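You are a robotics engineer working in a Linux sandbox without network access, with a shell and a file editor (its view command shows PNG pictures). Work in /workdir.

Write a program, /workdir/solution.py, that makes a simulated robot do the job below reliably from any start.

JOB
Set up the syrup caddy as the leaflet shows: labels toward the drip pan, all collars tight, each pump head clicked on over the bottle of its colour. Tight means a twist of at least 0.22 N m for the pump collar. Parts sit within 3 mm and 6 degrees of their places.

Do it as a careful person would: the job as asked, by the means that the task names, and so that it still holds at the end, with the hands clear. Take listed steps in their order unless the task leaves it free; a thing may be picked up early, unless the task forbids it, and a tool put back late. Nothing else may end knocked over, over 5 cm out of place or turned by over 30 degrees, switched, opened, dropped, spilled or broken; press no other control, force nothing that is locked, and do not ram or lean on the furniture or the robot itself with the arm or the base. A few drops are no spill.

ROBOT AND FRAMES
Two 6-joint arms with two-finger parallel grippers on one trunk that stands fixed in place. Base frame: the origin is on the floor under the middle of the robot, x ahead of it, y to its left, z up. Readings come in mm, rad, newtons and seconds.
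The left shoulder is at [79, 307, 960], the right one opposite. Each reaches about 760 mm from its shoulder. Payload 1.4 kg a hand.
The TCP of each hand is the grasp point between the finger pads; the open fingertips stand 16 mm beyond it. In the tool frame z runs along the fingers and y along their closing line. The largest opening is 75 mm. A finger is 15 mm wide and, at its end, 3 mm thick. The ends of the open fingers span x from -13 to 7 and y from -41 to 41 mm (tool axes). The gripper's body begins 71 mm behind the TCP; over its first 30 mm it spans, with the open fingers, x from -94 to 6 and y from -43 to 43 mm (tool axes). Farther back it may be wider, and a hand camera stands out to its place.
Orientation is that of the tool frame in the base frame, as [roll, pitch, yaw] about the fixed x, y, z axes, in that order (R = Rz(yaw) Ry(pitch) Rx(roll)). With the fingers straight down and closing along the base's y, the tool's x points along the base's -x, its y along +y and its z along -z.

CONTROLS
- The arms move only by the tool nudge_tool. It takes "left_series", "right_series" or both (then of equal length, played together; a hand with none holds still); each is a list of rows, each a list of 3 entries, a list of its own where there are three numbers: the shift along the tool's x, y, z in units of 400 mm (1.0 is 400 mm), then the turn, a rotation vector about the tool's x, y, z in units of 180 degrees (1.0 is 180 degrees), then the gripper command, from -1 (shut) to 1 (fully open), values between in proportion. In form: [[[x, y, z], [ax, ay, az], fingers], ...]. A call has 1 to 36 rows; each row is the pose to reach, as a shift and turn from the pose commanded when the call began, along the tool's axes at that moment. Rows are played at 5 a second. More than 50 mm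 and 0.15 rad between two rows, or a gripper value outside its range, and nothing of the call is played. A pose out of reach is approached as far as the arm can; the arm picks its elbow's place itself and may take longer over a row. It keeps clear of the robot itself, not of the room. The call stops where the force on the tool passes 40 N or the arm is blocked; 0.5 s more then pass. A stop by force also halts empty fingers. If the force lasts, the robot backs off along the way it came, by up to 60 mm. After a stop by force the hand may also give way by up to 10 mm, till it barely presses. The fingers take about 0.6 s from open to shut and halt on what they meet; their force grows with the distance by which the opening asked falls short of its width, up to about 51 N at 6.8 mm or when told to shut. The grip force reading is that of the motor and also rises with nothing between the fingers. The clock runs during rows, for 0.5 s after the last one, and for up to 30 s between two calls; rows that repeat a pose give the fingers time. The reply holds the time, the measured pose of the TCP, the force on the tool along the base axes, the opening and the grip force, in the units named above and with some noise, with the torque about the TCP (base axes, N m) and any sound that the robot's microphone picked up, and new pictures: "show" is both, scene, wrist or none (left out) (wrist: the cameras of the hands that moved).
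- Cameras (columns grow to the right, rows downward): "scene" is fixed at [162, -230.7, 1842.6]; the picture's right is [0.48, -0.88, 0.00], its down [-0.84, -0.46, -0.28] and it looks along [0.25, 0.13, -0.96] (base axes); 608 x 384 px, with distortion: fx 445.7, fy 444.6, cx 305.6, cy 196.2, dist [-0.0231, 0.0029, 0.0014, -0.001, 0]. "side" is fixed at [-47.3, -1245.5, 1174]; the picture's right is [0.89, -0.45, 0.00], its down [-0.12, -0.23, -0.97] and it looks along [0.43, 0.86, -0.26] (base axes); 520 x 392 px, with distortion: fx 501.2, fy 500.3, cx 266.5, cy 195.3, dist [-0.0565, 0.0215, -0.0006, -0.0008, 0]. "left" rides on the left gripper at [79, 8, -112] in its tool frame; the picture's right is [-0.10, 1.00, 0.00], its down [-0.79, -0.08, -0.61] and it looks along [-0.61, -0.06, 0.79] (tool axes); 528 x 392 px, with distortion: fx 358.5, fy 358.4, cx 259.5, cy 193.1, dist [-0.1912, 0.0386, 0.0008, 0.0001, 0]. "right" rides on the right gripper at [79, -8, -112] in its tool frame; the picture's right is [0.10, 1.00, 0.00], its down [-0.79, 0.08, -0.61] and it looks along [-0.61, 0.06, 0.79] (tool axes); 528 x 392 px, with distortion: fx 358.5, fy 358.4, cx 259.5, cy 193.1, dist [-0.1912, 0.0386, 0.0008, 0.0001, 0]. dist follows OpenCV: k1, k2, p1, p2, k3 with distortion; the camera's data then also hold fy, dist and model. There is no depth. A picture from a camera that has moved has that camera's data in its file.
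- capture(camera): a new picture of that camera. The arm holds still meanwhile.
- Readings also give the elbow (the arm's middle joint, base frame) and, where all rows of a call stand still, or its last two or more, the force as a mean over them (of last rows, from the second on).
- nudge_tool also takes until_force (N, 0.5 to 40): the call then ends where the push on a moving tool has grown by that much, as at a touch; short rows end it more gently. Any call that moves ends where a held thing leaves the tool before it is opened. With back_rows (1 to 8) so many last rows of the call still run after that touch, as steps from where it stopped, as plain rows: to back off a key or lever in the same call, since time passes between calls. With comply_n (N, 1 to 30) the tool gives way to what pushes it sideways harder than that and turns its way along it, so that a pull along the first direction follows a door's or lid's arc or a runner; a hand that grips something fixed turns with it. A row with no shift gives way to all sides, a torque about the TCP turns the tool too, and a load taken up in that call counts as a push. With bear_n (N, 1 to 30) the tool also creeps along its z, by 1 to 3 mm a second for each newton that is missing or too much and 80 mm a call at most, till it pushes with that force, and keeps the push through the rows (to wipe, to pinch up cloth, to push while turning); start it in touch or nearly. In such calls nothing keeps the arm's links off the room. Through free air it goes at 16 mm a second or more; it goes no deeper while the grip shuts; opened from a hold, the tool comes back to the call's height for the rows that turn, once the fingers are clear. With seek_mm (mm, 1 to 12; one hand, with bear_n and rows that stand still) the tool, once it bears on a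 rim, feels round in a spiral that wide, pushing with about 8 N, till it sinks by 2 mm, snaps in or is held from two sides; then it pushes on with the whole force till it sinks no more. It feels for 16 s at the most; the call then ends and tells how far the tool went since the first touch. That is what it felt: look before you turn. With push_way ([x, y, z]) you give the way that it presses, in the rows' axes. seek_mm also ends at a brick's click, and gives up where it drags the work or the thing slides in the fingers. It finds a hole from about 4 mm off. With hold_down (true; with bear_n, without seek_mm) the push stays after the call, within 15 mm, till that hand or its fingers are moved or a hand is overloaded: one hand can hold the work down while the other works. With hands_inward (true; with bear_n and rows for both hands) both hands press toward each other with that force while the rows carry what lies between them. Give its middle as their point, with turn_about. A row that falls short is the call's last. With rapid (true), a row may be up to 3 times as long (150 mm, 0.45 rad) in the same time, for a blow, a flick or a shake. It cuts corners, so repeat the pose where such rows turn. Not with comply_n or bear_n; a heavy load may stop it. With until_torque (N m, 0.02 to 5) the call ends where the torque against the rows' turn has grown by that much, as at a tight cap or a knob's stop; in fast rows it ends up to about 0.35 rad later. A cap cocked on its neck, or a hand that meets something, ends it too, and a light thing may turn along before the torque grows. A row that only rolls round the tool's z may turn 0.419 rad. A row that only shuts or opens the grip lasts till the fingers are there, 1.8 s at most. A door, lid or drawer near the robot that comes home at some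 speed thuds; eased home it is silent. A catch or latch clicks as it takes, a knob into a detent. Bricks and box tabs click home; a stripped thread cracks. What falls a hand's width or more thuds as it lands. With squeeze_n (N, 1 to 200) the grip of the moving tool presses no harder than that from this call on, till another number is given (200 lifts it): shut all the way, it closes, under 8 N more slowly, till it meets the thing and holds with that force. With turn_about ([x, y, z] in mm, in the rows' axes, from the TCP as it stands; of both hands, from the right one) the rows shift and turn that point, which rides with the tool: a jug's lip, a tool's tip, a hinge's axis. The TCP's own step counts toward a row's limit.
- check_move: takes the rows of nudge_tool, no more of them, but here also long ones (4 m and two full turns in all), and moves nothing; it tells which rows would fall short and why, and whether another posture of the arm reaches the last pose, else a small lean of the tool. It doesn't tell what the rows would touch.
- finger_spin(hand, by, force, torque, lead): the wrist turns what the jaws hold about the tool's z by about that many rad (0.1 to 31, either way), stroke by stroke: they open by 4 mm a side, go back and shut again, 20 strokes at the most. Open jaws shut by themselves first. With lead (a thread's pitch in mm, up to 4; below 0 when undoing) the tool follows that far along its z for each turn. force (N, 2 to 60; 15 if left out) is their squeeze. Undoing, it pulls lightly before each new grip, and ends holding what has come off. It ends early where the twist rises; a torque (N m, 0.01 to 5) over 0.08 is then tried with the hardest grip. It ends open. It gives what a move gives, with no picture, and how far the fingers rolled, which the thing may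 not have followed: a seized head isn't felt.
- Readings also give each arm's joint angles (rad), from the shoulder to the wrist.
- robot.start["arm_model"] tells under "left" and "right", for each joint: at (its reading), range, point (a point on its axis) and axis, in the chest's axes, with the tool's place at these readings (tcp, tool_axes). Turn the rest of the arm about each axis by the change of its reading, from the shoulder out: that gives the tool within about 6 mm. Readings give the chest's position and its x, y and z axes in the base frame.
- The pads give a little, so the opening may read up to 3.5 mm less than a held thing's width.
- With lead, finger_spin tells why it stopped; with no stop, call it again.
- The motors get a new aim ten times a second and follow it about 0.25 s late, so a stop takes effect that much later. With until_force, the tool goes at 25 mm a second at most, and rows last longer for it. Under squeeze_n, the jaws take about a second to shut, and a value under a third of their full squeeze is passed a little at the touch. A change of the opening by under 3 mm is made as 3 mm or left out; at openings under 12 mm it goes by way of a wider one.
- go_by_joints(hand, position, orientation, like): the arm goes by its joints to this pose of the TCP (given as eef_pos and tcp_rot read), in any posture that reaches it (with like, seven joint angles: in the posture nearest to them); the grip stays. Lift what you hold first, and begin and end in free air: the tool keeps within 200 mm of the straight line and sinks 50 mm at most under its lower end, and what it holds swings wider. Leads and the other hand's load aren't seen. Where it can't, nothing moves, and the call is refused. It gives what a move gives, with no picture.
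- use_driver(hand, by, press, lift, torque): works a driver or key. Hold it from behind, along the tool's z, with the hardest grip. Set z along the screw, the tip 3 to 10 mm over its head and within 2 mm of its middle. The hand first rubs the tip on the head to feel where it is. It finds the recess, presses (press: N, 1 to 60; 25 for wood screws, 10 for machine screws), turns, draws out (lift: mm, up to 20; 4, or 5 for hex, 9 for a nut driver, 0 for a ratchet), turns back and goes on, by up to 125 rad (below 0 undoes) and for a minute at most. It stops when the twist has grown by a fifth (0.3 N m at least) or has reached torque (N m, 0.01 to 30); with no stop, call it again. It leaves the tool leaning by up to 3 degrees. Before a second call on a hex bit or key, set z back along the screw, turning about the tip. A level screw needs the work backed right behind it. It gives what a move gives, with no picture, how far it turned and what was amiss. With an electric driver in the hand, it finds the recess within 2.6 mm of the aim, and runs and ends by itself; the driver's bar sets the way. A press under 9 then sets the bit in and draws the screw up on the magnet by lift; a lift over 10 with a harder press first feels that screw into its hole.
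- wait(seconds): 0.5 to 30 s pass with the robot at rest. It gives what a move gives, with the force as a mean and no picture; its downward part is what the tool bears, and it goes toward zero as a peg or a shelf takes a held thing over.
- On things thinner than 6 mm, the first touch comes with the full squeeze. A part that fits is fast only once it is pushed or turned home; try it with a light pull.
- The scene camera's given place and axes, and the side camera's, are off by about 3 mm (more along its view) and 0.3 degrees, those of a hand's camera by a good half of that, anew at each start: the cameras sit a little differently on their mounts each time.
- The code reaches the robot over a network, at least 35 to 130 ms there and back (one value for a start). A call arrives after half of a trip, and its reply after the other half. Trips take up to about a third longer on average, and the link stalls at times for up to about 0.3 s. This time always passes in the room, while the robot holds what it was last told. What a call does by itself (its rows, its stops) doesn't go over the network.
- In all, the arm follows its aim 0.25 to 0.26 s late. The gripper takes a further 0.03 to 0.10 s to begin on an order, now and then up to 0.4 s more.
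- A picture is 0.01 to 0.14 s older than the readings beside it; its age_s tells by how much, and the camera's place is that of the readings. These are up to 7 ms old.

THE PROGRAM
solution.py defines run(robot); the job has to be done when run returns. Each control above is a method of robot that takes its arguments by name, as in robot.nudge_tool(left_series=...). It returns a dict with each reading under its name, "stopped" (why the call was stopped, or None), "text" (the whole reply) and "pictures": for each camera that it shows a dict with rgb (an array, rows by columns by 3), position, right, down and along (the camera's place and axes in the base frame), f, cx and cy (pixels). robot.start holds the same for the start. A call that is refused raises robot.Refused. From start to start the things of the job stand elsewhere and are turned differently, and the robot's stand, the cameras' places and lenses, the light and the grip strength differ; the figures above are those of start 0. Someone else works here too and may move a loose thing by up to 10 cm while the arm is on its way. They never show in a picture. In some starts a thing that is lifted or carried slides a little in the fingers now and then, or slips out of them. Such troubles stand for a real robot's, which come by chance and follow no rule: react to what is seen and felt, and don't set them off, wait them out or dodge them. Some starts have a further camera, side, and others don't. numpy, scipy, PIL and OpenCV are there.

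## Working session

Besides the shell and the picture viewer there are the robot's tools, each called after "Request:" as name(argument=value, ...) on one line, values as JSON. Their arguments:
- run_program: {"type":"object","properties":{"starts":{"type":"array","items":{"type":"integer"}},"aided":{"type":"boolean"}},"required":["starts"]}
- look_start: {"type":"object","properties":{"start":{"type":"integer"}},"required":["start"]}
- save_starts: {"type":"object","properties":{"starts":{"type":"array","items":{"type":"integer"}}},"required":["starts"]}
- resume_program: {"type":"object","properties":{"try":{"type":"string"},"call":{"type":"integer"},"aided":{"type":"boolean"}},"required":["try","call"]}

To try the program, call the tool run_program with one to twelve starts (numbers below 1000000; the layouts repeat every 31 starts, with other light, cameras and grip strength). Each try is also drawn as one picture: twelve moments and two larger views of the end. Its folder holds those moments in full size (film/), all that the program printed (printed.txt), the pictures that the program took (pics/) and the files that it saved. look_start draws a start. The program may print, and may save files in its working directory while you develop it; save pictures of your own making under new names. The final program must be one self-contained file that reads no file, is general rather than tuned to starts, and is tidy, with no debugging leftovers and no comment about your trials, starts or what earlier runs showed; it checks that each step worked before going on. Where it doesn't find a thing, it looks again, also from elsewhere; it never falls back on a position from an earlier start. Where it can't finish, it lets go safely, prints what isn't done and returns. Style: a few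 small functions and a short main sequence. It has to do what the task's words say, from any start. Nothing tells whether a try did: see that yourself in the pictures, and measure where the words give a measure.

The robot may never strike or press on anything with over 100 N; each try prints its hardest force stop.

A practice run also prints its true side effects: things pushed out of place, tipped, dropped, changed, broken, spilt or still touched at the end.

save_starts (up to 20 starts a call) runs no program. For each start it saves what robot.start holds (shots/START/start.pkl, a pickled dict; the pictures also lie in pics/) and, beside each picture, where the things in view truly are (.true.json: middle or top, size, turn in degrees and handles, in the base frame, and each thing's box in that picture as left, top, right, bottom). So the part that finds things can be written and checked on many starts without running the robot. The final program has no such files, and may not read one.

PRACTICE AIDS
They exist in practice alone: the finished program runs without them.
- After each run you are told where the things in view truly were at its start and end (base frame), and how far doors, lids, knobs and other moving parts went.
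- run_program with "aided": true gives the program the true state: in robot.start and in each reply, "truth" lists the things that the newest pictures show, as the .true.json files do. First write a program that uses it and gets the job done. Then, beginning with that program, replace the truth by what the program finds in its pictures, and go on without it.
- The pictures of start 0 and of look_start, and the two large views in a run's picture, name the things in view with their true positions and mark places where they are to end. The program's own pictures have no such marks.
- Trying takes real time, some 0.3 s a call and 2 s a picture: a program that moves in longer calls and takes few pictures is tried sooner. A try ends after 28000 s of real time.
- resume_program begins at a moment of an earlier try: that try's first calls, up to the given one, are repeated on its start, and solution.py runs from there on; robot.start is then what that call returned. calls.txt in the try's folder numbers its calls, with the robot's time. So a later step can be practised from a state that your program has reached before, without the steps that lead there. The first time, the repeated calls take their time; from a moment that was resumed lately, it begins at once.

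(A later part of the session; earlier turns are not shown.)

Request:
run_program(starts=[200,201,202,203,204,205,206,207,208,209,210,211], aided=false)

```text
start 200: the program ran to its end; ended at 1413 s after 755 calls; force stops 0; side effects: none; picture: runs/025_start200/film.png
truly, at the start (base frame, mm): syrup caddy middle [588.0, -128.0, 761.0], turned -77.0 degrees; yellow syrup bottle middle [669.0, 61.0, 803.0], turned 91.0 degrees; syrup pump middle [435.0, -331.0, 819.0], turned -91.0 degrees; red syrup bottle middle [495.0, 129.0, 803.0], turned 104.0 degrees; syrup pump middle [495.0, -331.0, 819.0], turned -91.0 degrees; blue syrup bottle middle [395.0, 229.0, 803.0], turned -60.0 degrees; syrup pump middle [555.0, -332.0, 819.0], turned -91.0 degrees; steel drip pan middle [419.0, -70.0, 749.0], turned -91.0 degrees; pump collar middle [364.0, 81.0, 748.0], turned 116.0 degrees; yellow pump head middle [378.0, 322.0, 752.0], turned 103.0 degrees; pump collar middle [550.0, 200.0, 748.0], turned 166.0 degrees; red pump head middle [583.0, 125.0, 752.0], turned -40.0 degrees; pump collar middle [348.0, -28.0, 748.0], turned -152.0 degrees; blue pump head middle [481.0, 278.0, 752.0], turned 144.0 degrees; pump rack middle [495.0, -331.0, 796.0], turned -1.0 degrees; white welcome box right lid wing middle [444.0, 462.0, 741.0], turned to 0.0 degrees (shut 90.0, open 0.0)
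truly, at the end (base frame, mm): syrup caddy middle [427.0, -136.0, 761.0], turned -84.0 degrees; yellow syrup bottle middle [448.0, -55.0, 815.0], turned -84.0 degrees; syrup pump middle [449.0, -55.0, 845.0], turned -60.0 degrees; red syrup bottle middle [455.0, -133.0, 815.0], turned -86.0 degrees; syrup pump middle [456.0, -133.0, 845.0], turned -70.0 degrees; blue syrup bottle middle [463.0, -211.0, 815.0], turned -85.0 degrees; syrup pump middle [464.0, -210.0, 845.0], turned -81.0 degrees; steel drip pan middle [389.0, -139.0, 761.0], turned -84.0 degrees; pump collar middle [448.0, -55.0, 876.0], turned 128.0 degrees; yellow pump head middle [434.0, -56.0, 912.0], turned -85.0 degrees; pump collar middle [455.0, -133.0, 876.0], turned 112.0 degrees; red pump head middle [441.0, -134.0, 912.0], turned -85.0 degrees; pump collar middle [463.0, -211.0, 876.0], turned 170.0 degrees; blue pump head middle [450.0, -212.0, 912.0], turned -85.0 degrees; white welcome box right lid wing middle [444.0, 462.0, 741.0], turned to 0.0 degrees (shut 90.0, open 0.0); white welcome box right back ear middle [435.0, 576.0, 741.0], turned to 0.0 degrees (shut 90.0, open 0.0)
truly, parts that move: white welcome box right lid wing turns from 90 (shut) to 0 (open) degrees: 0 at the start, 0 to 0 on the way, 0 at the end; white welcome box right back ear turns from 90 (shut) to 0 (open) degrees: 0 at the start, 0 to 0 on the way, 0 at the end; white welcome box lid flap turns from 90 (shut) to 0 (open) degrees: 0 at the start, 0 to 0 on the way, 0 at the end; white welcome box lid turns from 90 (shut) to 0 (open) degrees: 0 at the start, 0 to 0 on the way, 0 at the end
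Trouble in the step 'lay the drip pan in': the pan does not show where it was
Trouble in the step 'put a collar on the yellow bottle': the collar has moved
Trouble in the step 'put a collar on the red bottle': the collar has moved

start 201: the program ran to its end; ended at 1337 s after 704 calls; force stops 0; side effects: none; picture: runs/025_start201/film.png
truly, at the start (base frame, mm): syrup caddy middle [596.0, -144.0, 761.0], turned -77.0 degrees; yellow syrup bottle middle [669.0, 32.0, 803.0], turned 90.0 degrees; syrup pump middle [440.0, -383.0, 819.0], turned -84.0 degrees; red syrup bottle middle [513.0, 190.0, 803.0], turned 0.0 degrees; syrup pump middle [500.0, -376.0, 819.0], turned -84.0 degrees; blue syrup bottle middle [562.0, 79.0, 803.0], turned -180.0 degrees; syrup pump middle [560.0, -370.0, 819.0], turned -84.0 degrees; steel drip pan middle [401.0, -168.0, 749.0], turned 78.0 degrees; pump collar middle [425.0, 311.0, 748.0], turned 97.0 degrees; yellow pump head middle [454.0, -16.0, 752.0], turned -48.0 degrees; pump collar middle [550.0, 274.0, 748.0], turned -180.0 degrees; red pump head middle [402.0, 159.0, 752.0], turned -6.0 degrees; pump collar middle [467.0, 251.0, 748.0], turned 8.0 degrees; blue pump head middle [593.0, 188.0, 752.0], turned 166.0 degrees; white welcome box right lid wing middle [444.0, 462.0, 741.0], turned to 0.0 degrees (shut 90.0, open 0.0); white welcome box right back ear middle [435.0, 576.0, 741.0], turned to 0.0 degrees (shut 90.0, open 0.0)
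truly, at the end (base frame, mm): syrup caddy middle [463.0, -189.0, 761.0], turned -81.0 degrees; yellow syrup bottle middle [478.0, -107.0, 815.0], turned -81.0 degrees; syrup pump middle [479.0, -107.0, 845.0], turned -51.0 degrees; red syrup bottle middle [491.0, -185.0, 815.0], turned -81.0 degrees; syrup pump middle [491.0, -185.0, 845.0], turned -69.0 degrees; blue syrup bottle middle [504.0, -262.0, 815.0], turned -81.0 degrees; syrup pump middle [504.0, -261.0, 845.0], turned -67.0 degrees; steel drip pan middle [425.0, -197.0, 761.0], turned 99.0 degrees; pump collar middle [491.0, -185.0, 876.0], turned 20.0 degrees; yellow pump head middle [465.0, -109.0, 912.0], turned -81.0 degrees; pump collar middle [504.0, -262.0, 876.0], turned 103.0 degrees; red pump head middle [477.0, -188.0, 912.0], turned -81.0 degrees; pump collar middle [478.0, -107.0, 876.0], turned -57.0 degrees; blue pump head middle [490.0, -264.0, 912.0], turned -81.0 degrees; white welcome box right lid wing middle [444.0, 462.0, 741.0], turned to 0.0 degrees (shut 90.0, open 0.0); white welcome box right back ear middle [435.0, 576.0, 741.0], turned to 0.0 degrees (shut 90.0, open 0.0)
truly, parts that move: white welcome box right lid wing turns from 90 (shut) to 0 (open) degrees: 0 at the start, 0 to 0 on the way, 0 at the end; white welcome box right back ear turns from 90 (shut) to 0 (open) degrees: 0 at the start, 0 to 0 on the way, 0 at the end; white welcome box lid flap turns from 90 (shut) to 0 (open) degrees: 0 at the start, 0 to 0 on the way, 0 at the end; white welcome box lid turns from 90 (shut) to 0 (open) degrees: 0 at the start, 0 to 0 on the way, 0 at the end

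start 202: the program ran to its end; ended at 1204 s after 612 calls; force stops 0; side effects: none; picture: runs/025_start202/film.png
truly, at the start (base frame, mm): syrup caddy middle [547.0, -265.0, 761.0], turned -83.0 degrees; yellow syrup bottle middle [569.0, -43.0, 803.0], turned -104.0 degrees; syrup pump middle [468.0, -467.0, 819.0], turned -91.0 degrees; red syrup bottle middle [495.0, 157.0, 803.0], turned 89.0 degrees; syrup pump middle [528.0, -468.0, 819.0], turned -91.0 degrees; blue syrup bottle middle [492.0, -50.0, 803.0], turned 38.0 degrees; syrup pump middle [588.0, -470.0, 819.0], turned -91.0 degrees; steel drip pan middle [382.0, -158.0, 749.0], turned -71.0 degrees; pump collar middle [339.0, 221.0, 748.0], turned -31.0 degrees; yellow pump head middle [608.0, 58.0, 752.0], turned -3.0 degrees; pump collar middle [398.0, 7.0, 748.0], turned 110.0 degrees; red pump head middle [344.0, 99.0, 752.0], turned -94.0 degrees; pump collar middle [415.0, 199.0, 748.0], turned 157.0 degrees; blue pump head middle [455.0, 34.0, 752.0], turned -178.0 degrees; white welcome box right back ear middle [385.0, 476.0, 741.0], turned to 0.0 degrees (shut 90.0, open 0.0); white welcome box right lid wing middle [394.0, 362.0, 741.0], turned to 0.0 degrees (shut 90.0, open 0.0)
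truly, at the end (base frame, mm): syrup caddy middle [484.0, -269.0, 761.0], turned -86.0 degrees; yellow syrup bottle middle [507.0, -190.0, 815.0], turned -88.0 degrees; syrup pump middle [507.0, -189.0, 845.0], turned -62.0 degrees; red syrup bottle middle [513.0, -268.0, 815.0], turned -86.0 degrees; syrup pump middle [513.0, -268.0, 845.0], turned -71.0 degrees; blue syrup bottle middle [517.0, -345.0, 815.0], turned -88.0 degrees; syrup pump middle [518.0, -345.0, 845.0], turned -88.0 degrees; steel drip pan middle [446.0, -271.0, 761.0], turned 94.0 degrees; pump collar middle [513.0, -268.0, 876.0], turned -101.0 degrees; yellow pump head middle [493.0, -190.0, 912.0], turned -86.0 degrees; pump collar middle [507.0, -190.0, 876.0], turned 72.0 degrees; red pump head middle [498.0, -269.0, 912.0], turned -86.0 degrees; pump collar middle [517.0, -345.0, 876.0], turned 70.0 degrees; blue pump head middle [503.0, -346.0, 912.0], turned -86.0 degrees; white welcome box right back ear middle [385.0, 476.0, 741.0], turned to 0.0 degrees (shut 90.0, open 0.0); white welcome box right side middle [385.0, 592.0, 741.0], turned to 0.0 degrees (shut 90.0, open 0.0)
truly, parts that move: white welcome box right back ear turns from 90 (shut) to 0 (open) degrees: 0 at the start, 0 to 0 on the way, 0 at the end; white welcome box right lid wing turns from 90 (shut) to 0 (open) degrees: 0 at the start, 0 to 0 on the way, 0 at the end; white welcome box right side turns from 90 (shut) to 0 (open) degrees: 0 at the start, 0 to 0 on the way, 0 at the end; white welcome box lid flap turns from 90 (shut) to 0 (open) degrees: 0 at the start, 0 to 0 on the way, 0 at the end; white welcome box lid turns from 90 (shut) to 0 (open) degrees: 0 at the start, 0 to 0 on the way, 0 at the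 end
Trouble in the step 'lay the drip pan in': stopped in row 15 (right hand): the held thing left the tool; the commanded pose is now the measured one

start 203: the program ran to its end; ended at 1095 s after 565 calls; force stops 0; side effects: none; picture: runs/025_start203/film.png
truly, at the start (base frame, mm): syrup caddy middle [518.0, -167.0, 761.0], turned -94.0 degrees; yellow syrup bottle middle [587.0, 84.0, 803.0], turned -110.0 degrees; syrup pump middle [465.0, -352.0, 819.0], turned -93.0 degrees; red syrup bottle middle [605.0, 249.0, 803.0], turned -99.0 degrees; syrup pump middle [525.0, -355.0, 819.0], turned -93.0 degrees; blue syrup bottle middle [515.0, 239.0, 803.0], turned 10.0 degrees; syrup pump middle [585.0, -359.0, 819.0], turned -93.0 degrees; steel drip pan middle [393.0, -79.0, 749.0], turned -80.0 degrees; pump collar middle [403.0, 231.0, 748.0], turned -149.0 degrees; yellow pump head middle [321.0, 131.0, 752.0], turned -12.0 degrees; pump collar middle [437.0, 307.0, 748.0], turned 61.0 degrees; red pump head middle [491.0, 4.0, 752.0], turned -75.0 degrees; pump collar middle [511.0, 95.0, 748.0], turned 170.0 degrees; blue pump head middle [399.0, 97.0, 752.0], turned -14.0 degrees; white welcome box right lid wing middle [394.0, 462.0, 741.0], turned to 0.0 degrees (shut 90.0, open 0.0); white welcome box right back ear middle [385.0, 576.0, 741.0], turned to 0.0 degrees (shut 90.0, open 0.0)
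truly, at the end (base frame, mm): syrup caddy middle [434.0, -164.0, 761.0], turned -90.0 degrees; yellow syrup bottle middle [463.0, -85.0, 815.0], turned -91.0 degrees; syrup pump middle [463.0, -85.0, 845.0], turned -61.0 degrees; red syrup bottle middle [463.0, -163.0, 815.0], turned -90.0 degrees; syrup pump middle [464.0, -163.0, 845.0], turned -77.0 degrees; blue syrup bottle middle [463.0, -241.0, 815.0], turned -90.0 degrees; syrup pump middle [463.0, -241.0, 845.0], turned -89.0 degrees; steel drip pan middle [396.0, -163.0, 761.0], turned -90.0 degrees; pump collar middle [463.0, -163.0, 876.0], turned 141.0 degrees; yellow pump head middle [448.0, -85.0, 912.0], turned -91.0 degrees; pump collar middle [463.0, -85.0, 876.0], turned 48.0 degrees; red pump head middle [449.0, -163.0, 912.0], turned -90.0 degrees; pump collar middle [463.0, -241.0, 876.0], turned 129.0 degrees; blue pump head middle [449.0, -241.0, 912.0], turned -90.0 degrees; white welcome box right lid wing middle [394.0, 462.0, 741.0], turned to 0.0 degrees (shut 90.0, open 0.0); white welcome box right back ear middle [385.0, 576.0, 741.0], turned to 0.0 degrees (shut 90.0, open 0.0)
truly, parts that move: white welcome box right lid wing turns from 90 (shut) to 0 (open) degrees: 0 at the start, 0 to 0 on the way, 0 at the end; white welcome box right back ear turns from 90 (shut) to 0 (open) degrees: 0 at the start, 0 to 0 on the way, 0 at the end; white welcome box lid flap turns from 90 (shut) to 0 (open) degrees: 0 at the start, 0 to 0 on the way, 0 at the end; white welcome box lid turns from 90 (shut) to 0 (open) degrees: 0 at the start, 0 to 0 on the way, 0 at the end
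Trouble in the step 'click the yellow head on': the yellow head does not show where it was

start 204: the program ran to its end; ended at 1196 s after 629 calls; force stops 0; side effects: none; picture: runs/025_start204/film.png
truly, at the start (base frame, mm): syrup caddy middle [555.0, -110.0, 761.0], turned -91.0 degrees; yellow syrup bottle middle [527.0, 102.0, 803.0], turned -83.0 degrees; syrup pump middle [373.0, -313.0, 819.0], turned -79.0 degrees; red syrup bottle middle [367.0, 369.0, 803.0], turned 80.0 degrees; syrup pump middle [432.0, -301.0, 819.0], turned -79.0 degrees; blue syrup bottle middle [532.0, 196.0, 803.0], turned 33.0 degrees; syrup pump middle [490.0, -289.0, 819.0], turned -79.0 degrees; steel drip pan middle [379.0, -131.0, 749.0], turned -138.0 degrees; pump collar middle [491.0, 344.0, 748.0], turned 178.0 degrees; yellow pump head middle [351.0, 35.0, 752.0], turned -27.0 degrees; pump collar middle [520.0, 287.0, 748.0], turned -12.0 degrees; red pump head middle [383.0, 161.0, 752.0], turned -118.0 degrees; pump collar middle [460.0, 150.0, 748.0], turned 8.0 degrees; blue pump head middle [350.0, 251.0, 752.0], turned 63.0 degrees; pump rack middle [432.0, -301.0, 796.0], turned 11.0 degrees; white welcome box lid flap middle [495.0, 409.0, 741.0], turned to 0.0 degrees (shut 90.0, open 0.0)
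truly, at the end (base frame, mm): syrup caddy middle [418.0, -115.0, 761.0], turned -94.0 degrees; yellow syrup bottle middle [452.0, -39.0, 815.0], turned -96.0 degrees; syrup pump middle [453.0, -39.0, 845.0], turned -57.0 degrees; red syrup bottle middle [446.0, -117.0, 815.0], turned -96.0 degrees; syrup pump middle [447.0, -116.0, 845.0], turned -48.0 degrees; blue syrup bottle middle [441.0, -195.0, 815.0], turned -95.0 degrees; syrup pump middle [441.0, -195.0, 845.0], turned -63.0 degrees; steel drip pan middle [380.0, -113.0, 761.0], turned -94.0 degrees; pump collar middle [452.0, -39.0, 876.0], turned 97.0 degrees; yellow pump head middle [438.0, -38.0, 912.0], turned -94.0 degrees; pump collar middle [446.0, -117.0, 876.0], turned -42.0 degrees; red pump head middle [432.0, -115.0, 912.0], turned -95.0 degrees; pump collar middle [441.0, -195.0, 876.0], turned -44.0 degrees; blue pump head middle [427.0, -194.0, 912.0], turned -95.0 degrees; white welcome box right lid wing middle [394.0, 512.0, 741.0], turned to 0.0 degrees (shut 90.0, open 0.0); white welcome box right back ear middle [385.0, 626.0, 741.0], turned to 0.0 degrees (shut 90.0, open 0.0)
truly, parts that move: white welcome box lid flap turns from 90 (shut) to 0 (open) degrees: 0 at the start, 0 to 0 on the way, 0 at the end; white welcome box right lid wing turns from 90 (shut) to 0 (open) degrees: 0 at the start, 0 to 0 on the way, 0 at the end; white welcome box right back ear turns from 90 (shut) to 0 (open) degrees: 0 at the start, 0 to 0 on the way, 0 at the end; white welcome box lid turns from 90 (shut) to 0 (open) degrees: 0 at the start, 0 to 0 on the way, 0 at the end

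start 205: the program ran to its end; ended at 1231 s after 620 calls; force stops 0; side effects: none; picture: runs/025_start205/film.png
truly, at the start (base frame, mm): syrup caddy middle [543.0, -116.0, 761.0], turned -95.0 degrees; yellow syrup bottle middle [502.0, 118.0, 803.0], turned -151.0 degrees; syrup pump middle [447.0, -359.0, 819.0], turned -84.0 degrees; red syrup bottle middle [597.0, 80.0, 803.0], turned 174.0 degrees; syrup pump middle [507.0, -354.0, 819.0], turned -84.0 degrees; blue syrup bottle middle [390.0, 131.0, 803.0], turned -36.0 degrees; syrup pump middle [566.0, -348.0, 819.0], turned -84.0 degrees; steel drip pan middle [413.0, -81.0, 749.0], turned -90.0 degrees; pump collar middle [364.0, 230.0, 748.0], turned -162.0 degrees; yellow pump head middle [481.0, 209.0, 752.0], turned 91.0 degrees; pump collar middle [315.0, -2.0, 748.0], turned -47.0 degrees; red pump head middle [339.0, -167.0, 752.0], turned -5.0 degrees; pump collar middle [615.0, 181.0, 748.0], turned 155.0 degrees; blue pump head middle [570.0, 292.0, 752.0], turned -172.0 degrees; white welcome box right lid wing middle [394.0, 462.0, 741.0], turned to 0.0 degrees (shut 90.0, open 0.0); white welcome box right back ear middle [385.0, 576.0, 741.0], turned to 0.0 degrees (shut 90.0, open 0.0)
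truly, at the end (base frame, mm): syrup caddy middle [445.0, -166.0, 761.0], turned -91.0 degrees; yellow syrup bottle middle [475.0, -88.0, 815.0], turned -91.0 degrees; syrup pump middle [475.0, -88.0, 845.0], turned -47.0 degrees; red syrup bottle middle [473.0, -167.0, 815.0], turned -92.0 degrees; syrup pump middle [474.0, -166.0, 845.0], turned -60.0 degrees; blue syrup bottle middle [472.0, -245.0, 815.0], turned -91.0 degrees; syrup pump middle [473.0, -245.0, 845.0], turned -62.0 degrees; steel drip pan middle [408.0, -167.0, 761.0], turned -90.0 degrees; pump collar middle [472.0, -245.0, 876.0], turned 140.0 degrees; yellow pump head middle [460.0, -88.0, 912.0], turned -91.0 degrees; pump collar middle [475.0, -88.0, 876.0], turned -111.0 degrees; red pump head middle [459.0, -166.0, 912.0], turned -91.0 degrees; pump collar middle [473.0, -167.0, 876.0], turned 127.0 degrees; blue pump head middle [458.0, -244.0, 912.0], turned -92.0 degrees; white welcome box right lid wing middle [394.0, 462.0, 741.0], turned to 0.0 degrees (shut 90.0, open 0.0); white welcome box right back ear middle [385.0, 576.0, 741.0], turned to 0.0 degrees (shut 90.0, open 0.0)
truly, parts that move: white welcome box right lid wing turns from 90 (shut) to 0 (open) degrees: 0 at the start, 0 to 0 on the way, 0 at the end; white welcome box right back ear turns from 90 (shut) to 0 (open) degrees: 0 at the start, 0 to 0 on the way, 0 at the end; white welcome box lid flap turns from 90 (shut) to 0 (open) degrees: 0 at the start, 0 to 0 on the way, 0 at the end; white welcome box lid turns from 90 (shut) to 0 (open) degrees: 0 at the start, 0 to 0 on the way, 0 at the end; white welcome box left lid wing turns from 90 (shut) to 0 (open) degrees: 0 at the start, 0 to 0 on the way, 0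 at the end
Trouble in the step 'stand the yellow bottle in': stopped in row 3 (left hand): the held thing left the tool; the commanded pose is now the measured one

start 206: the program ran to its end; ended at 1381 s after 715 calls; force stops 0; side effects: none; picture: runs/025_start206/film.png
truly, at the start (base frame, mm): syrup caddy middle [623.0, -13.0, 761.0], turned -92.0 degrees; yellow syrup bottle middle [478.0, 100.0, 803.0], turned 117.0 degrees; syrup pump middle [446.0, -252.0, 819.0], turned -97.0 degrees; red syrup bottle middle [545.0, 271.0, 803.0], turned 75.0 degrees; syrup pump middle [506.0, -260.0, 819.0], turned -97.0 degrees; blue syrup bottle middle [626.0, 217.0, 803.0], turned 16.0 degrees; syrup pump middle [565.0, -267.0, 819.0], turned -97.0 degrees; steel drip pan middle [424.0, -63.0, 749.0], turned -95.0 degrees; pump collar middle [374.0, 374.0, 748.0], turned -65.0 degrees; yellow pump head middle [656.0, 347.0, 752.0], turned 148.0 degrees; pump collar middle [365.0, 118.0, 748.0], turned -166.0 degrees; red pump head middle [477.0, 187.0, 752.0], turned 55.0 degrees; pump collar middle [399.0, 228.0, 748.0], turned 68.0 degrees; blue pump head middle [503.0, 353.0, 752.0], turned -111.0 degrees; pump rack middle [506.0, -260.0, 796.0], turned -7.0 degrees; white welcome box lid flap middle [545.0, 459.0, 741.0], turned to 0.0 degrees (shut 90.0, open 0.0)
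truly, at the end (base frame, mm): syrup caddy middle [428.0, -50.0, 761.0], turned -94.0 degrees; yellow syrup bottle middle [461.0, 26.0, 815.0], turned -96.0 degrees; syrup pump middle [461.0, 25.0, 845.0], turned -68.0 degrees; red syrup bottle middle [457.0, -52.0, 815.0], turned -94.0 degrees; syrup pump middle [457.0, -52.0, 845.0], turned -80.0 degrees; blue syrup bottle middle [450.0, -129.0, 815.0], turned -94.0 degrees; syrup pump middle [450.0, -129.0, 845.0], turned -79.0 degrees; steel drip pan middle [390.0, -48.0, 761.0], turned -94.0 degrees; pump collar middle [457.0, -52.0, 876.0], turned -80.0 degrees; yellow pump head middle [446.0, 26.0, 912.0], turned -93.0 degrees; pump collar middle [461.0, 26.0, 876.0], turned 117.0 degrees; red pump head middle [442.0, -51.0, 912.0], turned -94.0 degrees; pump collar middle [450.0, -129.0, 876.0], turned 4.0 degrees; blue pump head middle [377.0, -261.0, 753.0], turned -175.0 degrees; white welcome box right lid wing middle [445.0, 562.0, 741.0], turned to 0.0 degrees (shut 90.0, open 0.0); white welcome box right back ear middle [435.0, 676.0, 741.0], turned to 0.0 degrees (shut 90.0, open 0.0)
truly, parts that move: white welcome box lid flap turns from 90 (shut) to 0 (open) degrees: 0 at the start, 0 to 0 on the way, 0 at the end; white welcome box right lid wing turns from 90 (shut) to 0 (open) degrees: 0 at the start, 0 to 0 on the way, 0 at the end; white welcome box right back ear turns from 90 (shut) to 0 (open) degrees: 0 at the start, 0 to 0 on the way, 0 at the end; white welcome box lid turns from 90 (shut) to 0 (open) degrees: 0 at the start, 0 to 0 on the way, 0 at the end
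Trouble in the step 'slide the caddy within reach': stopped in row 4 (left hand): the held thing left the tool; the commanded pose is now the measured one
Trouble in the step 'click the blue head on': stopped in row 11 (left hand): the held thing left the tool; the commanded pose is now the measured one
Trouble in the step 'click the blue head on': the blue head does not show where it was
Trouble in the step 'click the blue head on': the blue head has left the fingers
Trouble in the step 'click the blue head on': the blue head does not show where it was
Trouble in the step 'click the blue head on': the blue head does not show where it was
Not done: click the blue head on

start 207: the program ran to its end; ended at 1273 s after 641 calls; force stops 0; side effects: none; picture: runs/025_start207/film.png
truly, at the start (base frame, mm): syrup caddy middle [555.0, -87.0, 761.0], turned 85.0 degrees; yellow syrup bottle middle [554.0, 101.0, 803.0], turned 23.0 degrees; syrup pump middle [439.0, -329.0, 819.0], turned -90.0 degrees; red syrup bottle middle [494.0, 227.0, 803.0], turned 101.0 degrees; syrup pump middle [499.0, -329.0, 819.0], turned -90.0 degrees; blue syrup bottle middle [393.0, 347.0, 803.0], turned -154.0 degrees; syrup pump middle [559.0, -329.0, 819.0], turned -90.0 degrees; steel drip pan middle [378.0, -81.0, 749.0], turned 59.0 degrees; pump collar middle [340.0, 239.0, 748.0], turned -33.0 degrees; yellow pump head middle [633.0, 107.0, 752.0], turned -179.0 degrees; pump collar middle [401.0, 112.0, 748.0], turned 70.0 degrees; red pump head middle [616.0, 181.0, 752.0], turned 0.0 degrees; pump collar middle [560.0, 232.0, 748.0], turned 170.0 degrees; blue pump head middle [322.0, 169.0, 752.0], turned 41.0 degrees; pump rack middle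 [499.0, -329.0, 796.0], turned 0.0 degrees; white welcome box lid flap middle [495.0, 409.0, 741.0], turned to 0.0 degrees (shut 90.0, open 0.0)
truly, at the end (base frame, mm): syrup caddy middle [459.0, -94.0, 761.0], turned 88.0 degrees; yellow syrup bottle middle [430.0, -172.0, 815.0], turned 88.0 degrees; syrup pump middle [430.0, -172.0, 845.0], turned -77.0 degrees; red syrup bottle middle [432.0, -93.0, 815.0], turned 88.0 degrees; syrup pump middle [432.0, -92.0, 845.0], turned -58.0 degrees; blue syrup bottle middle [434.0, -15.0, 815.0], turned 88.0 degrees; syrup pump middle [435.0, -15.0, 845.0], turned -48.0 degrees; steel drip pan middle [497.0, -95.0, 761.0], turned 89.0 degrees; pump collar middle [430.0, -172.0, 876.0], turned -77.0 degrees; yellow pump head middle [445.0, -172.0, 913.0], turned 89.0 degrees; pump collar middle [432.0, -93.0, 876.0], turned 40.0 degrees; red pump head middle [447.0, -93.0, 913.0], turned 88.0 degrees; pump collar middle [434.0, -15.0, 876.0], turned 109.0 degrees; blue pump head middle [449.0, -16.0, 913.0], turned 87.0 degrees; white welcome box right lid wing middle [394.0, 512.0, 741.0], turned to 0.0 degrees (shut 90.0, open 0.0); pump rack middle [499.0, -329.0, 796.0], turned 0.0 degrees
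truly, parts that move: white welcome box lid flap turns from 90 (shut) to 0 (open) degrees: 0 at the start, 0 to 0 on the way, 0 at the end; white welcome box right lid wing turns from 90 (shut) to 0 (open) degrees: 0 at the start, 0 to 0 on the way, 0 at the end; white welcome box lid turns from 90 (shut) to 0 (open) degrees: 0 at the start, 0 to 0 on the way, 0 at the end; white welcome box right back ear turns from 90 (shut) to 0 (open) degrees: 0 at the start, 0 to 0 on the way, 0 at the end
Trouble in the step 'lay the drip pan in': the caddy does not show where it was

start 208: the program ran to its end; ended at 1194 s after 628 calls; force stops 0; side effects: none; picture: runs/025_start208/film.png
truly, at the start (base frame, mm): syrup caddy middle [561.0, -66.0, 761.0], turned -92.0 degrees; yellow syrup bottle middle [417.0, 189.0, 803.0], turned -9.0 degrees; syrup pump middle [412.0, -277.0, 819.0], turned -86.0 degrees; red syrup bottle middle [551.0, 347.0, 803.0], turned -169.0 degrees; syrup pump middle [472.0, -272.0, 819.0], turned -86.0 degrees; blue syrup bottle middle [546.0, 161.0, 803.0], turned -118.0 degrees; syrup pump middle [532.0, -268.0, 819.0], turned -86.0 degrees; steel drip pan middle [447.0, 8.0, 749.0], turned -86.0 degrees; pump collar middle [423.0, 435.0, 748.0], turned 75.0 degrees; yellow pump head middle [371.0, -78.0, 752.0], turned -124.0 degrees; pump collar middle [463.0, 366.0, 748.0], turned 26.0 degrees; red pump head middle [515.0, 266.0, 752.0], turned -113.0 degrees; pump collar middle [362.0, 127.0, 748.0], turned 81.0 degrees; blue pump head middle [385.0, 266.0, 752.0], turned 175.0 degrees; pump rack middle [472.0, -272.0, 796.0], turned 4.0 degrees; white welcome box right lid wing middle [445.0, 562.0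, 741.0], turned to 0.0 degrees (shut 90.0, open 0.0)
truly, at the end (base frame, mm): syrup caddy middle [435.0, -55.0, 761.0], turned -95.0 degrees; yellow syrup bottle middle [471.0, 20.0, 815.0], turned -95.0 degrees; syrup pump middle [472.0, 20.0, 845.0], turned -21.0 degrees; red syrup bottle middle [464.0, -58.0, 815.0], turned -95.0 degrees; syrup pump middle [464.0, -57.0, 845.0], turned -69.0 degrees; blue syrup bottle middle [456.0, -135.0, 815.0], turned -96.0 degrees; syrup pump middle [456.0, -135.0, 845.0], turned -66.0 degrees; steel drip pan middle [397.0, -51.0, 761.0], turned -95.0 degrees; pump collar middle [464.0, -58.0, 876.0], turned -49.0 degrees; yellow pump head middle [457.0, 21.0, 913.0], turned -95.0 degrees; pump collar middle [456.0, -135.0, 876.0], turned -71.0 degrees; red pump head middle [449.0, -56.0, 912.0], turned -95.0 degrees; pump collar middle [471.0, 20.0, 876.0], turned 120.0 degrees; blue pump head middle [441.0, -133.0, 912.0], turned -96.0 degrees; white welcome box right lid wing middle [445.0, 562.0, 741.0], turned to 0.0 degrees (shut 90.0, open 0.0); white welcome box right back ear middle [435.0, 676.0, 741.0], turned to 0.0 degrees (shut 90.0, open 0.0)
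truly, parts that move: white welcome box right lid wing turns from 90 (shut) to 0 (open) degrees: 0 at the start, 0 to 0 on the way, 0 at the end; white welcome box right back ear turns from 90 (shut) to 0 (open) degrees: 0 at the start, 0 to 0 on the way, 0 at the end; white welcome box lid flap turns from 90 (shut) to 0 (open) degrees: 0 at the start, 0 to 0 on the way, 0 at the end; white welcome box lid turns from 90 (shut) to 0 (open) degrees: 0 at the start, 0 to 0 on the way, 0 at the end

start 209: the program ran to its end; ended at 1158 s after 595 calls; force stops 0; side effects: none; picture: runs/025_start209/film.png
truly, at the start (base frame, mm): syrup caddy middle [549.0, -180.0, 761.0], turned -102.0 degrees; yellow syrup bottle middle [504.0, 22.0, 803.0], turned -57.0 degrees; syrup pump middle [372.0, -421.0, 819.0], turned -74.0 degrees; red syrup bottle middle [561.0, 189.0, 803.0], turned -50.0 degrees; syrup pump middle [430.0, -404.0, 819.0], turned -74.0 degrees; blue syrup bottle middle [454.0, 207.0, 803.0], turned -8.0 degrees; syrup pump middle [488.0, -388.0, 819.0], turned -74.0 degrees; steel drip pan middle [398.0, -183.0, 749.0], turned -92.0 degrees; pump collar middle [311.0, 64.0, 748.0], turned 121.0 degrees; yellow pump head middle [371.0, 301.0, 752.0], turned -168.0 degrees; pump collar middle [328.0, -16.0, 748.0], turned -52.0 degrees; red pump head middle [424.0, 54.0, 752.0], turned -44.0 degrees; pump collar middle [328.0, -123.0, 748.0], turned -38.0 degrees; blue pump head middle [343.0, 203.0, 752.0], turned -82.0 degrees; pump rack middle [430.0, -404.0, 796.0], turned 16.0 degrees; white welcome box lid flap middle [495.0, 309.0, 741.0], turned to 0.0 degrees (shut 90.0, open 0.0)
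truly, at the end (base frame, mm): syrup caddy middle [438.0, -190.0, 761.0], turned -98.0 degrees; yellow syrup bottle middle [477.0, -116.0, 815.0], turned -98.0 degrees; syrup pump middle [477.0, -116.0, 845.0], turned -24.0 degrees; red syrup bottle middle [465.0, -194.0, 815.0], turned -99.0 degrees; syrup pump middle [465.0, -193.0, 845.0], turned -55.0 degrees; blue syrup bottle middle [456.0, -270.0, 815.0], turned -98.0 degrees; syrup pump middle [457.0, -270.0, 845.0], turned -53.0 degrees; steel drip pan middle [401.0, -186.0, 761.0], turned -97.0 degrees; pump collar middle [465.0, -194.0, 876.0], turned 59.0 degrees; yellow pump head middle [463.0, -114.0, 912.0], turned -98.0 degrees; pump collar middle [456.0, -270.0, 876.0], turned -133.0 degrees; red pump head middle [451.0, -192.0, 912.0], turned -98.0 degrees; pump collar middle [477.0, -116.0, 876.0], turned -119.0 degrees; blue pump head middle [442.0, -268.0, 912.0], turned -97.0 degrees; white welcome box right back ear middle [385.0, 526.0, 741.0], turned to 0.0 degrees (shut 90.0, open 0.0); pump rack middle [428.0, -405.0, 796.0], turned 16.0 degrees
truly, parts that move: white welcome box lid flap turns from 90 (shut) to 0 (open) degrees: 0 at the start, 0 to 0 on the way, 0 at the end; white welcome box right back ear turns from 90 (shut) to 0 (open) degrees: 0 at the start, 0 to 0 on the way, 0 at the end; white welcome box right lid wing turns from 90 (shut) to 0 (open) degrees: 0 at the start, 0 to 0 on the way, 0 at the end; white welcome box lid turns from 90 (shut) to 0 (open) degrees: 0 at the start, 0 to 0 on the way, 0 at the end

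start 210: the program ran to its end; ended at 1134 s after 599 calls; force stops 0; side effects: none; picture: runs/025_start210/film.png
truly, at the start (base frame, mm): syrup caddy middle [482.0, -229.0, 761.0], turned -94.0 degrees; yellow syrup bottle middle [373.0, 154.0, 803.0], turned 101.0 degrees; syrup pump middle [374.0, -438.0, 819.0], turned -93.0 degrees; red syrup bottle middle [481.0, 169.0, 803.0], turned 63.0 degrees; syrup pump middle [434.0, -441.0, 819.0], turned -93.0 degrees; blue syrup bottle middle [484.0, 33.0, 803.0], turned -15.0 degrees; syrup pump middle [494.0, -444.0, 819.0], turned -93.0 degrees; steel drip pan middle [269.0, -278.0, 749.0], turned -90.0 degrees; pump collar middle [516.0, -60.0, 748.0], turned -132.0 degrees; yellow pump head middle [353.0, 42.0, 752.0], turned 98.0 degrees; pump collar middle [361.0, -38.0, 748.0], turned 2.0 degrees; red pump head middle [357.0, -130.0, 752.0], turned 112.0 degrees; pump collar middle [441.0, -40.0, 748.0], turned 53.0 degrees; blue pump head middle [292.0, 102.0, 752.0], turned 95.0 degrees; white welcome box right lid wing middle [344.0, 362.0, 741.0], turned to 0.0 degrees (shut 90.0, open 0.0); white welcome box right back ear middle [335.0, 476.0, 741.0], turned to 0.0 degrees (shut 90.0, open 0.0)
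truly, at the end (base frame, mm): syrup caddy middle [470.0, -240.0, 761.0], turned -92.0 degrees; yellow syrup bottle middle [501.0, -164.0, 815.0], turned -93.0 degrees; syrup pump middle [502.0, -163.0, 845.0], turned -63.0 degrees; red syrup bottle middle [498.0, -242.0, 815.0], turned -92.0 degrees; syrup pump middle [498.0, -242.0, 845.0], turned -64.0 degrees; blue syrup bottle middle [495.0, -319.0, 815.0], turned -94.0 degrees; syrup pump middle [495.0, -319.0, 845.0], turned -80.0 degrees; steel drip pan middle [432.0, -240.0, 761.0], turned -92.0 degrees; pump collar middle [498.0, -242.0, 876.0], turned -163.0 degrees; yellow pump head middle [487.0, -163.0, 912.0], turned -92.0 degrees; pump collar middle [495.0, -319.0, 876.0], turned -90.0 degrees; red pump head middle [483.0, -241.0, 912.0], turned -92.0 degrees; pump collar middle [501.0, -164.0, 876.0], turned 23.0 degrees; blue pump head middle [481.0, -319.0, 912.0], turned -92.0 degrees; white welcome box right back ear middle [335.0, 476.0, 741.0], turned to 0.0 degrees (shut 90.0, open 0.0); white welcome box right side middle [335.0, 592.0, 741.0], turned to 0.0 degrees (shut 90.0, open 0.0)
truly, parts that move: white welcome box right lid wing turns from 90 (shut) to 0 (open) degrees: 0 at the start, 0 to 0 on the way, 0 at the end; white welcome box right back ear turns from 90 (shut) to 0 (open) degrees: 0 at the start, 0 to 0 on the way, 0 at the end; white welcome box right side turns from 90 (shut) to 0 (open) degrees: 0 at the start, 0 to 0 on the way, 0 at the end; white welcome box lid flap turns from 90 (shut) to 0 (open) degrees: 0 at the start, 0 to 0 on the way, 0 at the end; white welcome box lid turns from 90 (shut) to 0 (open) degrees: 0 at the start, 0 to 0 on the way, 0 at the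 end

start 211: the program ran to its end; ended at 1281 s after 665 calls; force stops 0; side effects: none; picture: runs/025_start211/film.png
truly, at the start (base frame, mm): syrup caddy middle [609.0, -210.0, 761.0], turned -91.0 degrees; yellow syrup bottle middle [573.0, -29.0, 803.0], turned -119.0 degrees; syrup pump middle [407.0, -426.0, 819.0], turned -81.0 degrees; red syrup bottle middle [620.0, 136.0, 803.0], turned 26.0 degrees; syrup pump middle [466.0, -417.0, 819.0], turned -81.0 degrees; blue syrup bottle middle [652.0, 250.0, 803.0], turned 178.0 degrees; syrup pump middle [525.0, -407.0, 819.0], turned -81.0 degrees; steel drip pan middle [435.0, -231.0, 749.0], turned 132.0 degrees; pump collar middle [478.0, 36.0, 748.0], turned 164.0 degrees; yellow pump head middle [381.0, 184.0, 752.0], turned 126.0 degrees; pump collar middle [459.0, 116.0, 748.0], turned 110.0 degrees; red pump head middle [401.0, -30.0, 752.0], turned 72.0 degrees; pump collar middle [537.0, 142.0, 748.0], turned 88.0 degrees; blue pump head middle [401.0, 42.0, 752.0], turned -160.0 degrees; white welcome box right lid wing middle [444.0, 412.0, 741.0], turned to 0.0 degrees (shut 90.0, open 0.0); pump rack middle [466.0, -417.0, 796.0], turned 9.0 degrees
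truly, at the end (base frame, mm): syrup caddy middle [451.0, -213.0, 761.0], turned -93.0 degrees; yellow syrup bottle middle [483.0, -137.0, 815.0], turned -95.0 degrees; syrup pump middle [484.0, -137.0, 845.0], turned -45.0 degrees; red syrup bottle middle [479.0, -215.0, 815.0], turned -94.0 degrees; syrup pump middle [479.0, -215.0, 845.0], turned -47.0 degrees; blue syrup bottle middle [474.0, -293.0, 815.0], turned -95.0 degrees; syrup pump middle [474.0, -293.0, 845.0], turned -85.0 degrees; steel drip pan middle [413.0, -212.0, 761.0], turned -93.0 degrees; pump collar middle [474.0, -293.0, 876.0], turned 87.0 degrees; yellow pump head middle [469.0, -136.0, 912.0], turned -93.0 degrees; pump collar middle [483.0, -137.0, 876.0], turned 88.0 degrees; red pump head middle [465.0, -214.0, 912.0], turned -94.0 degrees; pump collar middle [479.0, -215.0, 876.0], turned 43.0 degrees; blue pump head middle [460.0, -292.0, 912.0], turned -94.0 degrees; pump rack middle [464.0, -416.0, 796.0], turned 10.0 degrees; white welcome box right back ear middle [435.0, 526.0, 741.0], turned to 0.0 degrees (shut 90.0, open 0.0)
truly, parts that move: white welcome box right lid wing turns from 90 (shut) to 0 (open) degrees: 0 at the start, 0 to 0 on the way, 0 at the end; white welcome box right back ear turns from 90 (shut) to 0 (open) degrees: 0 at the start, 0 to 0 on the way, 0 at the end; white welcome box lid flap turns from 90 (shut) to 0 (open) degrees: 0 at the start, 0 to 0 on the way, 0 at the end; white welcome box lid turns from 90 (shut) to 0 (open) degrees: 0 at the start, 0 to 0 on the way, 0 at the end; white welcome box left lid wing turns from 90 (shut) to 0 (open) degrees: 0 at the start, 0 to 0 on the way, 0 at the end
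```

```bash
cd /workdir; ls runs/025_start206 runs/025_start206/pics | tail -40; tail -62 runs/025_start206/calls.txt | cut -c1-160
```

```text
685_left.json
685_left.png
689_right.json
689_right.png
691_right.json
691_right.png
698_right.json
698_right.png
704_right.json
704_right.png
706_right.json
706_right.png
708_right.json
708_right.png
716_right.json
716_right.png
730_right.json
730_right.png
733_left.json
733_left.png
735_left.json
735_left.png
746_scene.json
746_scene.png
749_left.json
749_left.png
752_scene.json
752_scene.png
754_left.json
754_left.png
756_left.json
756_left.png
766_scene.json
766_scene.png
769_left.json
769_left.png
772_scene.json
772_scene.png
774_left.json
774_left.png
654 1249.0 s nudge_tool
655 1249.0 s capture
656 1250.7 s nudge_tool
657 1251.7 s nudge_tool
658 1252.9 s nudge_tool
659 1253.8 s nudge_tool
660 1254.8 s nudge_tool
661 1256.9 s nudge_tool
662 1258.5 s nudge_tool
663 1261.7 s nudge_tool
664 1264.8 s nudge_tool
665 1265.7 s go_by_joints
666 1266.6 s nudge_tool
667 1267.8 s nudge_tool
668 1269.7 s nudge_tool
669 1269.8 s capture
670 1277.2 s nudge_tool
671 1280.5 s nudge_tool
672 1280.6 s capture
673 1282.5 s nudge_tool
674 1282.5 s capture
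675 1284.4 s nudge_tool
676 1286.0 s nudge_tool
677 1287.7 s nudge_tool
678 1290.4 s nudge_tool
679 1291.2 s go_by_joints
680 1292.1 s nudge_tool
681 1293.3 s nudge_tool
682 1295.2 s nudge_tool
683 1298.0 s nudge_tool
684 1301.0 s nudge_tool
685 1301.0 s capture
686 1305.4 s nudge_tool
687 1308.9 s nudge_tool
688 1309.0 s capture
689 1312.4 s nudge_tool
690 1315.5 s nudge_tool
691 1315.6 s capture
692 1322.4 s nudge_tool
693 1322.4 s capture
694 1324.4 s nudge_tool
695 1324.5 s capture
696 1326.4 s nudge_tool
697 1327.6 s nudge_tool
698 1329.3 s nudge_tool
699 1336.3 s nudge_tool
700 1337.3 s nudge_tool
701 1338.5 s nudge_tool
702 1340.4 s nudge_tool
703 1343.2 s nudge_tool
704 1348.3 s nudge_tool
705 1348.3 s capture
706 1352.0 s nudge_tool
707 1357.2 s nudge_tool
708 1357.3 s capture
709 1360.6 s nudge_tool
710 1365.2 s nudge_tool
711 1365.3 s capture
712 1373.2 s nudge_tool
713 1373.3 s capture
714 1376.5 s nudge_tool
715 1381.1 s nudge_tool
```

View /workdir/runs/025_start206/film.png

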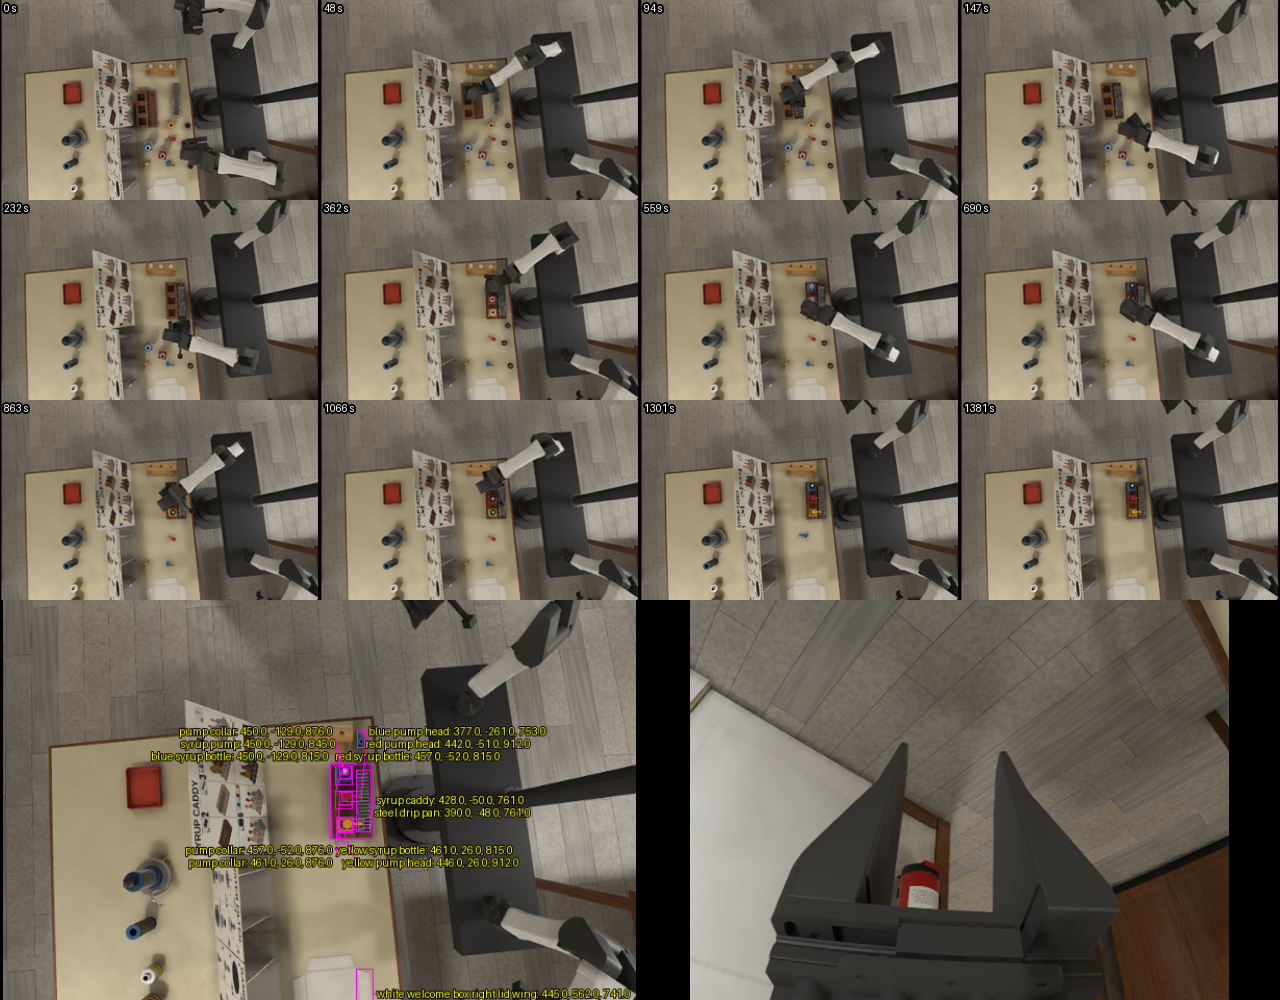

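```bash
cd /workdir && md5sum solution.py old/solution_025.py && wc -l solution.py src/*.py && cat runs/025_start206/printed.txt | tail -40 && ls runs/025_start206/pics | tail -80
```

```text
b249cf5592804a588a64013c65e68c81  solution.py
b249cf5592804a588a64013c65e68c81  old/solution_025.py
  2001 solution.py
   129 src/10_geometry.py
   138 src/20_shapes.py
   276 src/30_belief.py
   154 src/40_find.py
   168 src/50_arm.py
   103 src/60_plan.py
   242 src/70_cell.py
   106 src/75_moves.py
   532 src/80_steps.py
    75 src/85_recover.py
    78 src/90_main.py
  4002 total
Trouble in the step 'slide the caddy within reach': stopped in row 4 (left hand): the held thing left the tool; the commanded pose is now the measured one
Trouble in the step 'click the blue head on': stopped in row 11 (left hand): the held thing left the tool; the commanded pose is now the measured one
Trouble in the step 'click the blue head on': the blue head does not show where it was
Trouble in the step 'click the blue head on': the blue head has left the fingers
Trouble in the step 'click the blue head on': the blue head does not show where it was
Trouble in the step 'click the blue head on': the blue head does not show where it was
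Not done: click the blue head on
479_left.json
479_left.png
481_left.json
481_left.png
532_left.json
532_left.png
536_right.json
536_right.png
538_right.json
538_right.png
581_right.json
581_right.png
584_right.json
584_right.png
586_right.json
586_right.png
625_right.json
625_right.png
629_left.json
629_left.png
631_left.json
631_left.png
638_left.json
638_left.png
645_left.json
645_left.png
647_left.json
647_left.png
649_left.json
649_left.png
655_left.json
655_left.png
668_left.json
668_left.png
671_left.json
671_left.png
673_left.json
673_left.png
679_left.json
679_left.png
685_left.json
685_left.png
689_right.json
689_right.png
691_right.json
691_right.png
698_right.json
698_right.png
704_right.json
704_right.png
706_right.json
706_right.png
708_right.json
708_right.png
716_right.json
716_right.png
730_right.json
730_right.png
733_left.json
733_left.png
735_left.json
735_left.png
746_scene.json
746_scene.png
749_left.json
749_left.png
752_scene.json
752_scene.png
754_left.json
754_left.png
756_left.json
756_left.png
766_scene.json
766_scene.png
769_left.json
769_left.png
772_scene.json
772_scene.png
774_left.json
774_left.png
```

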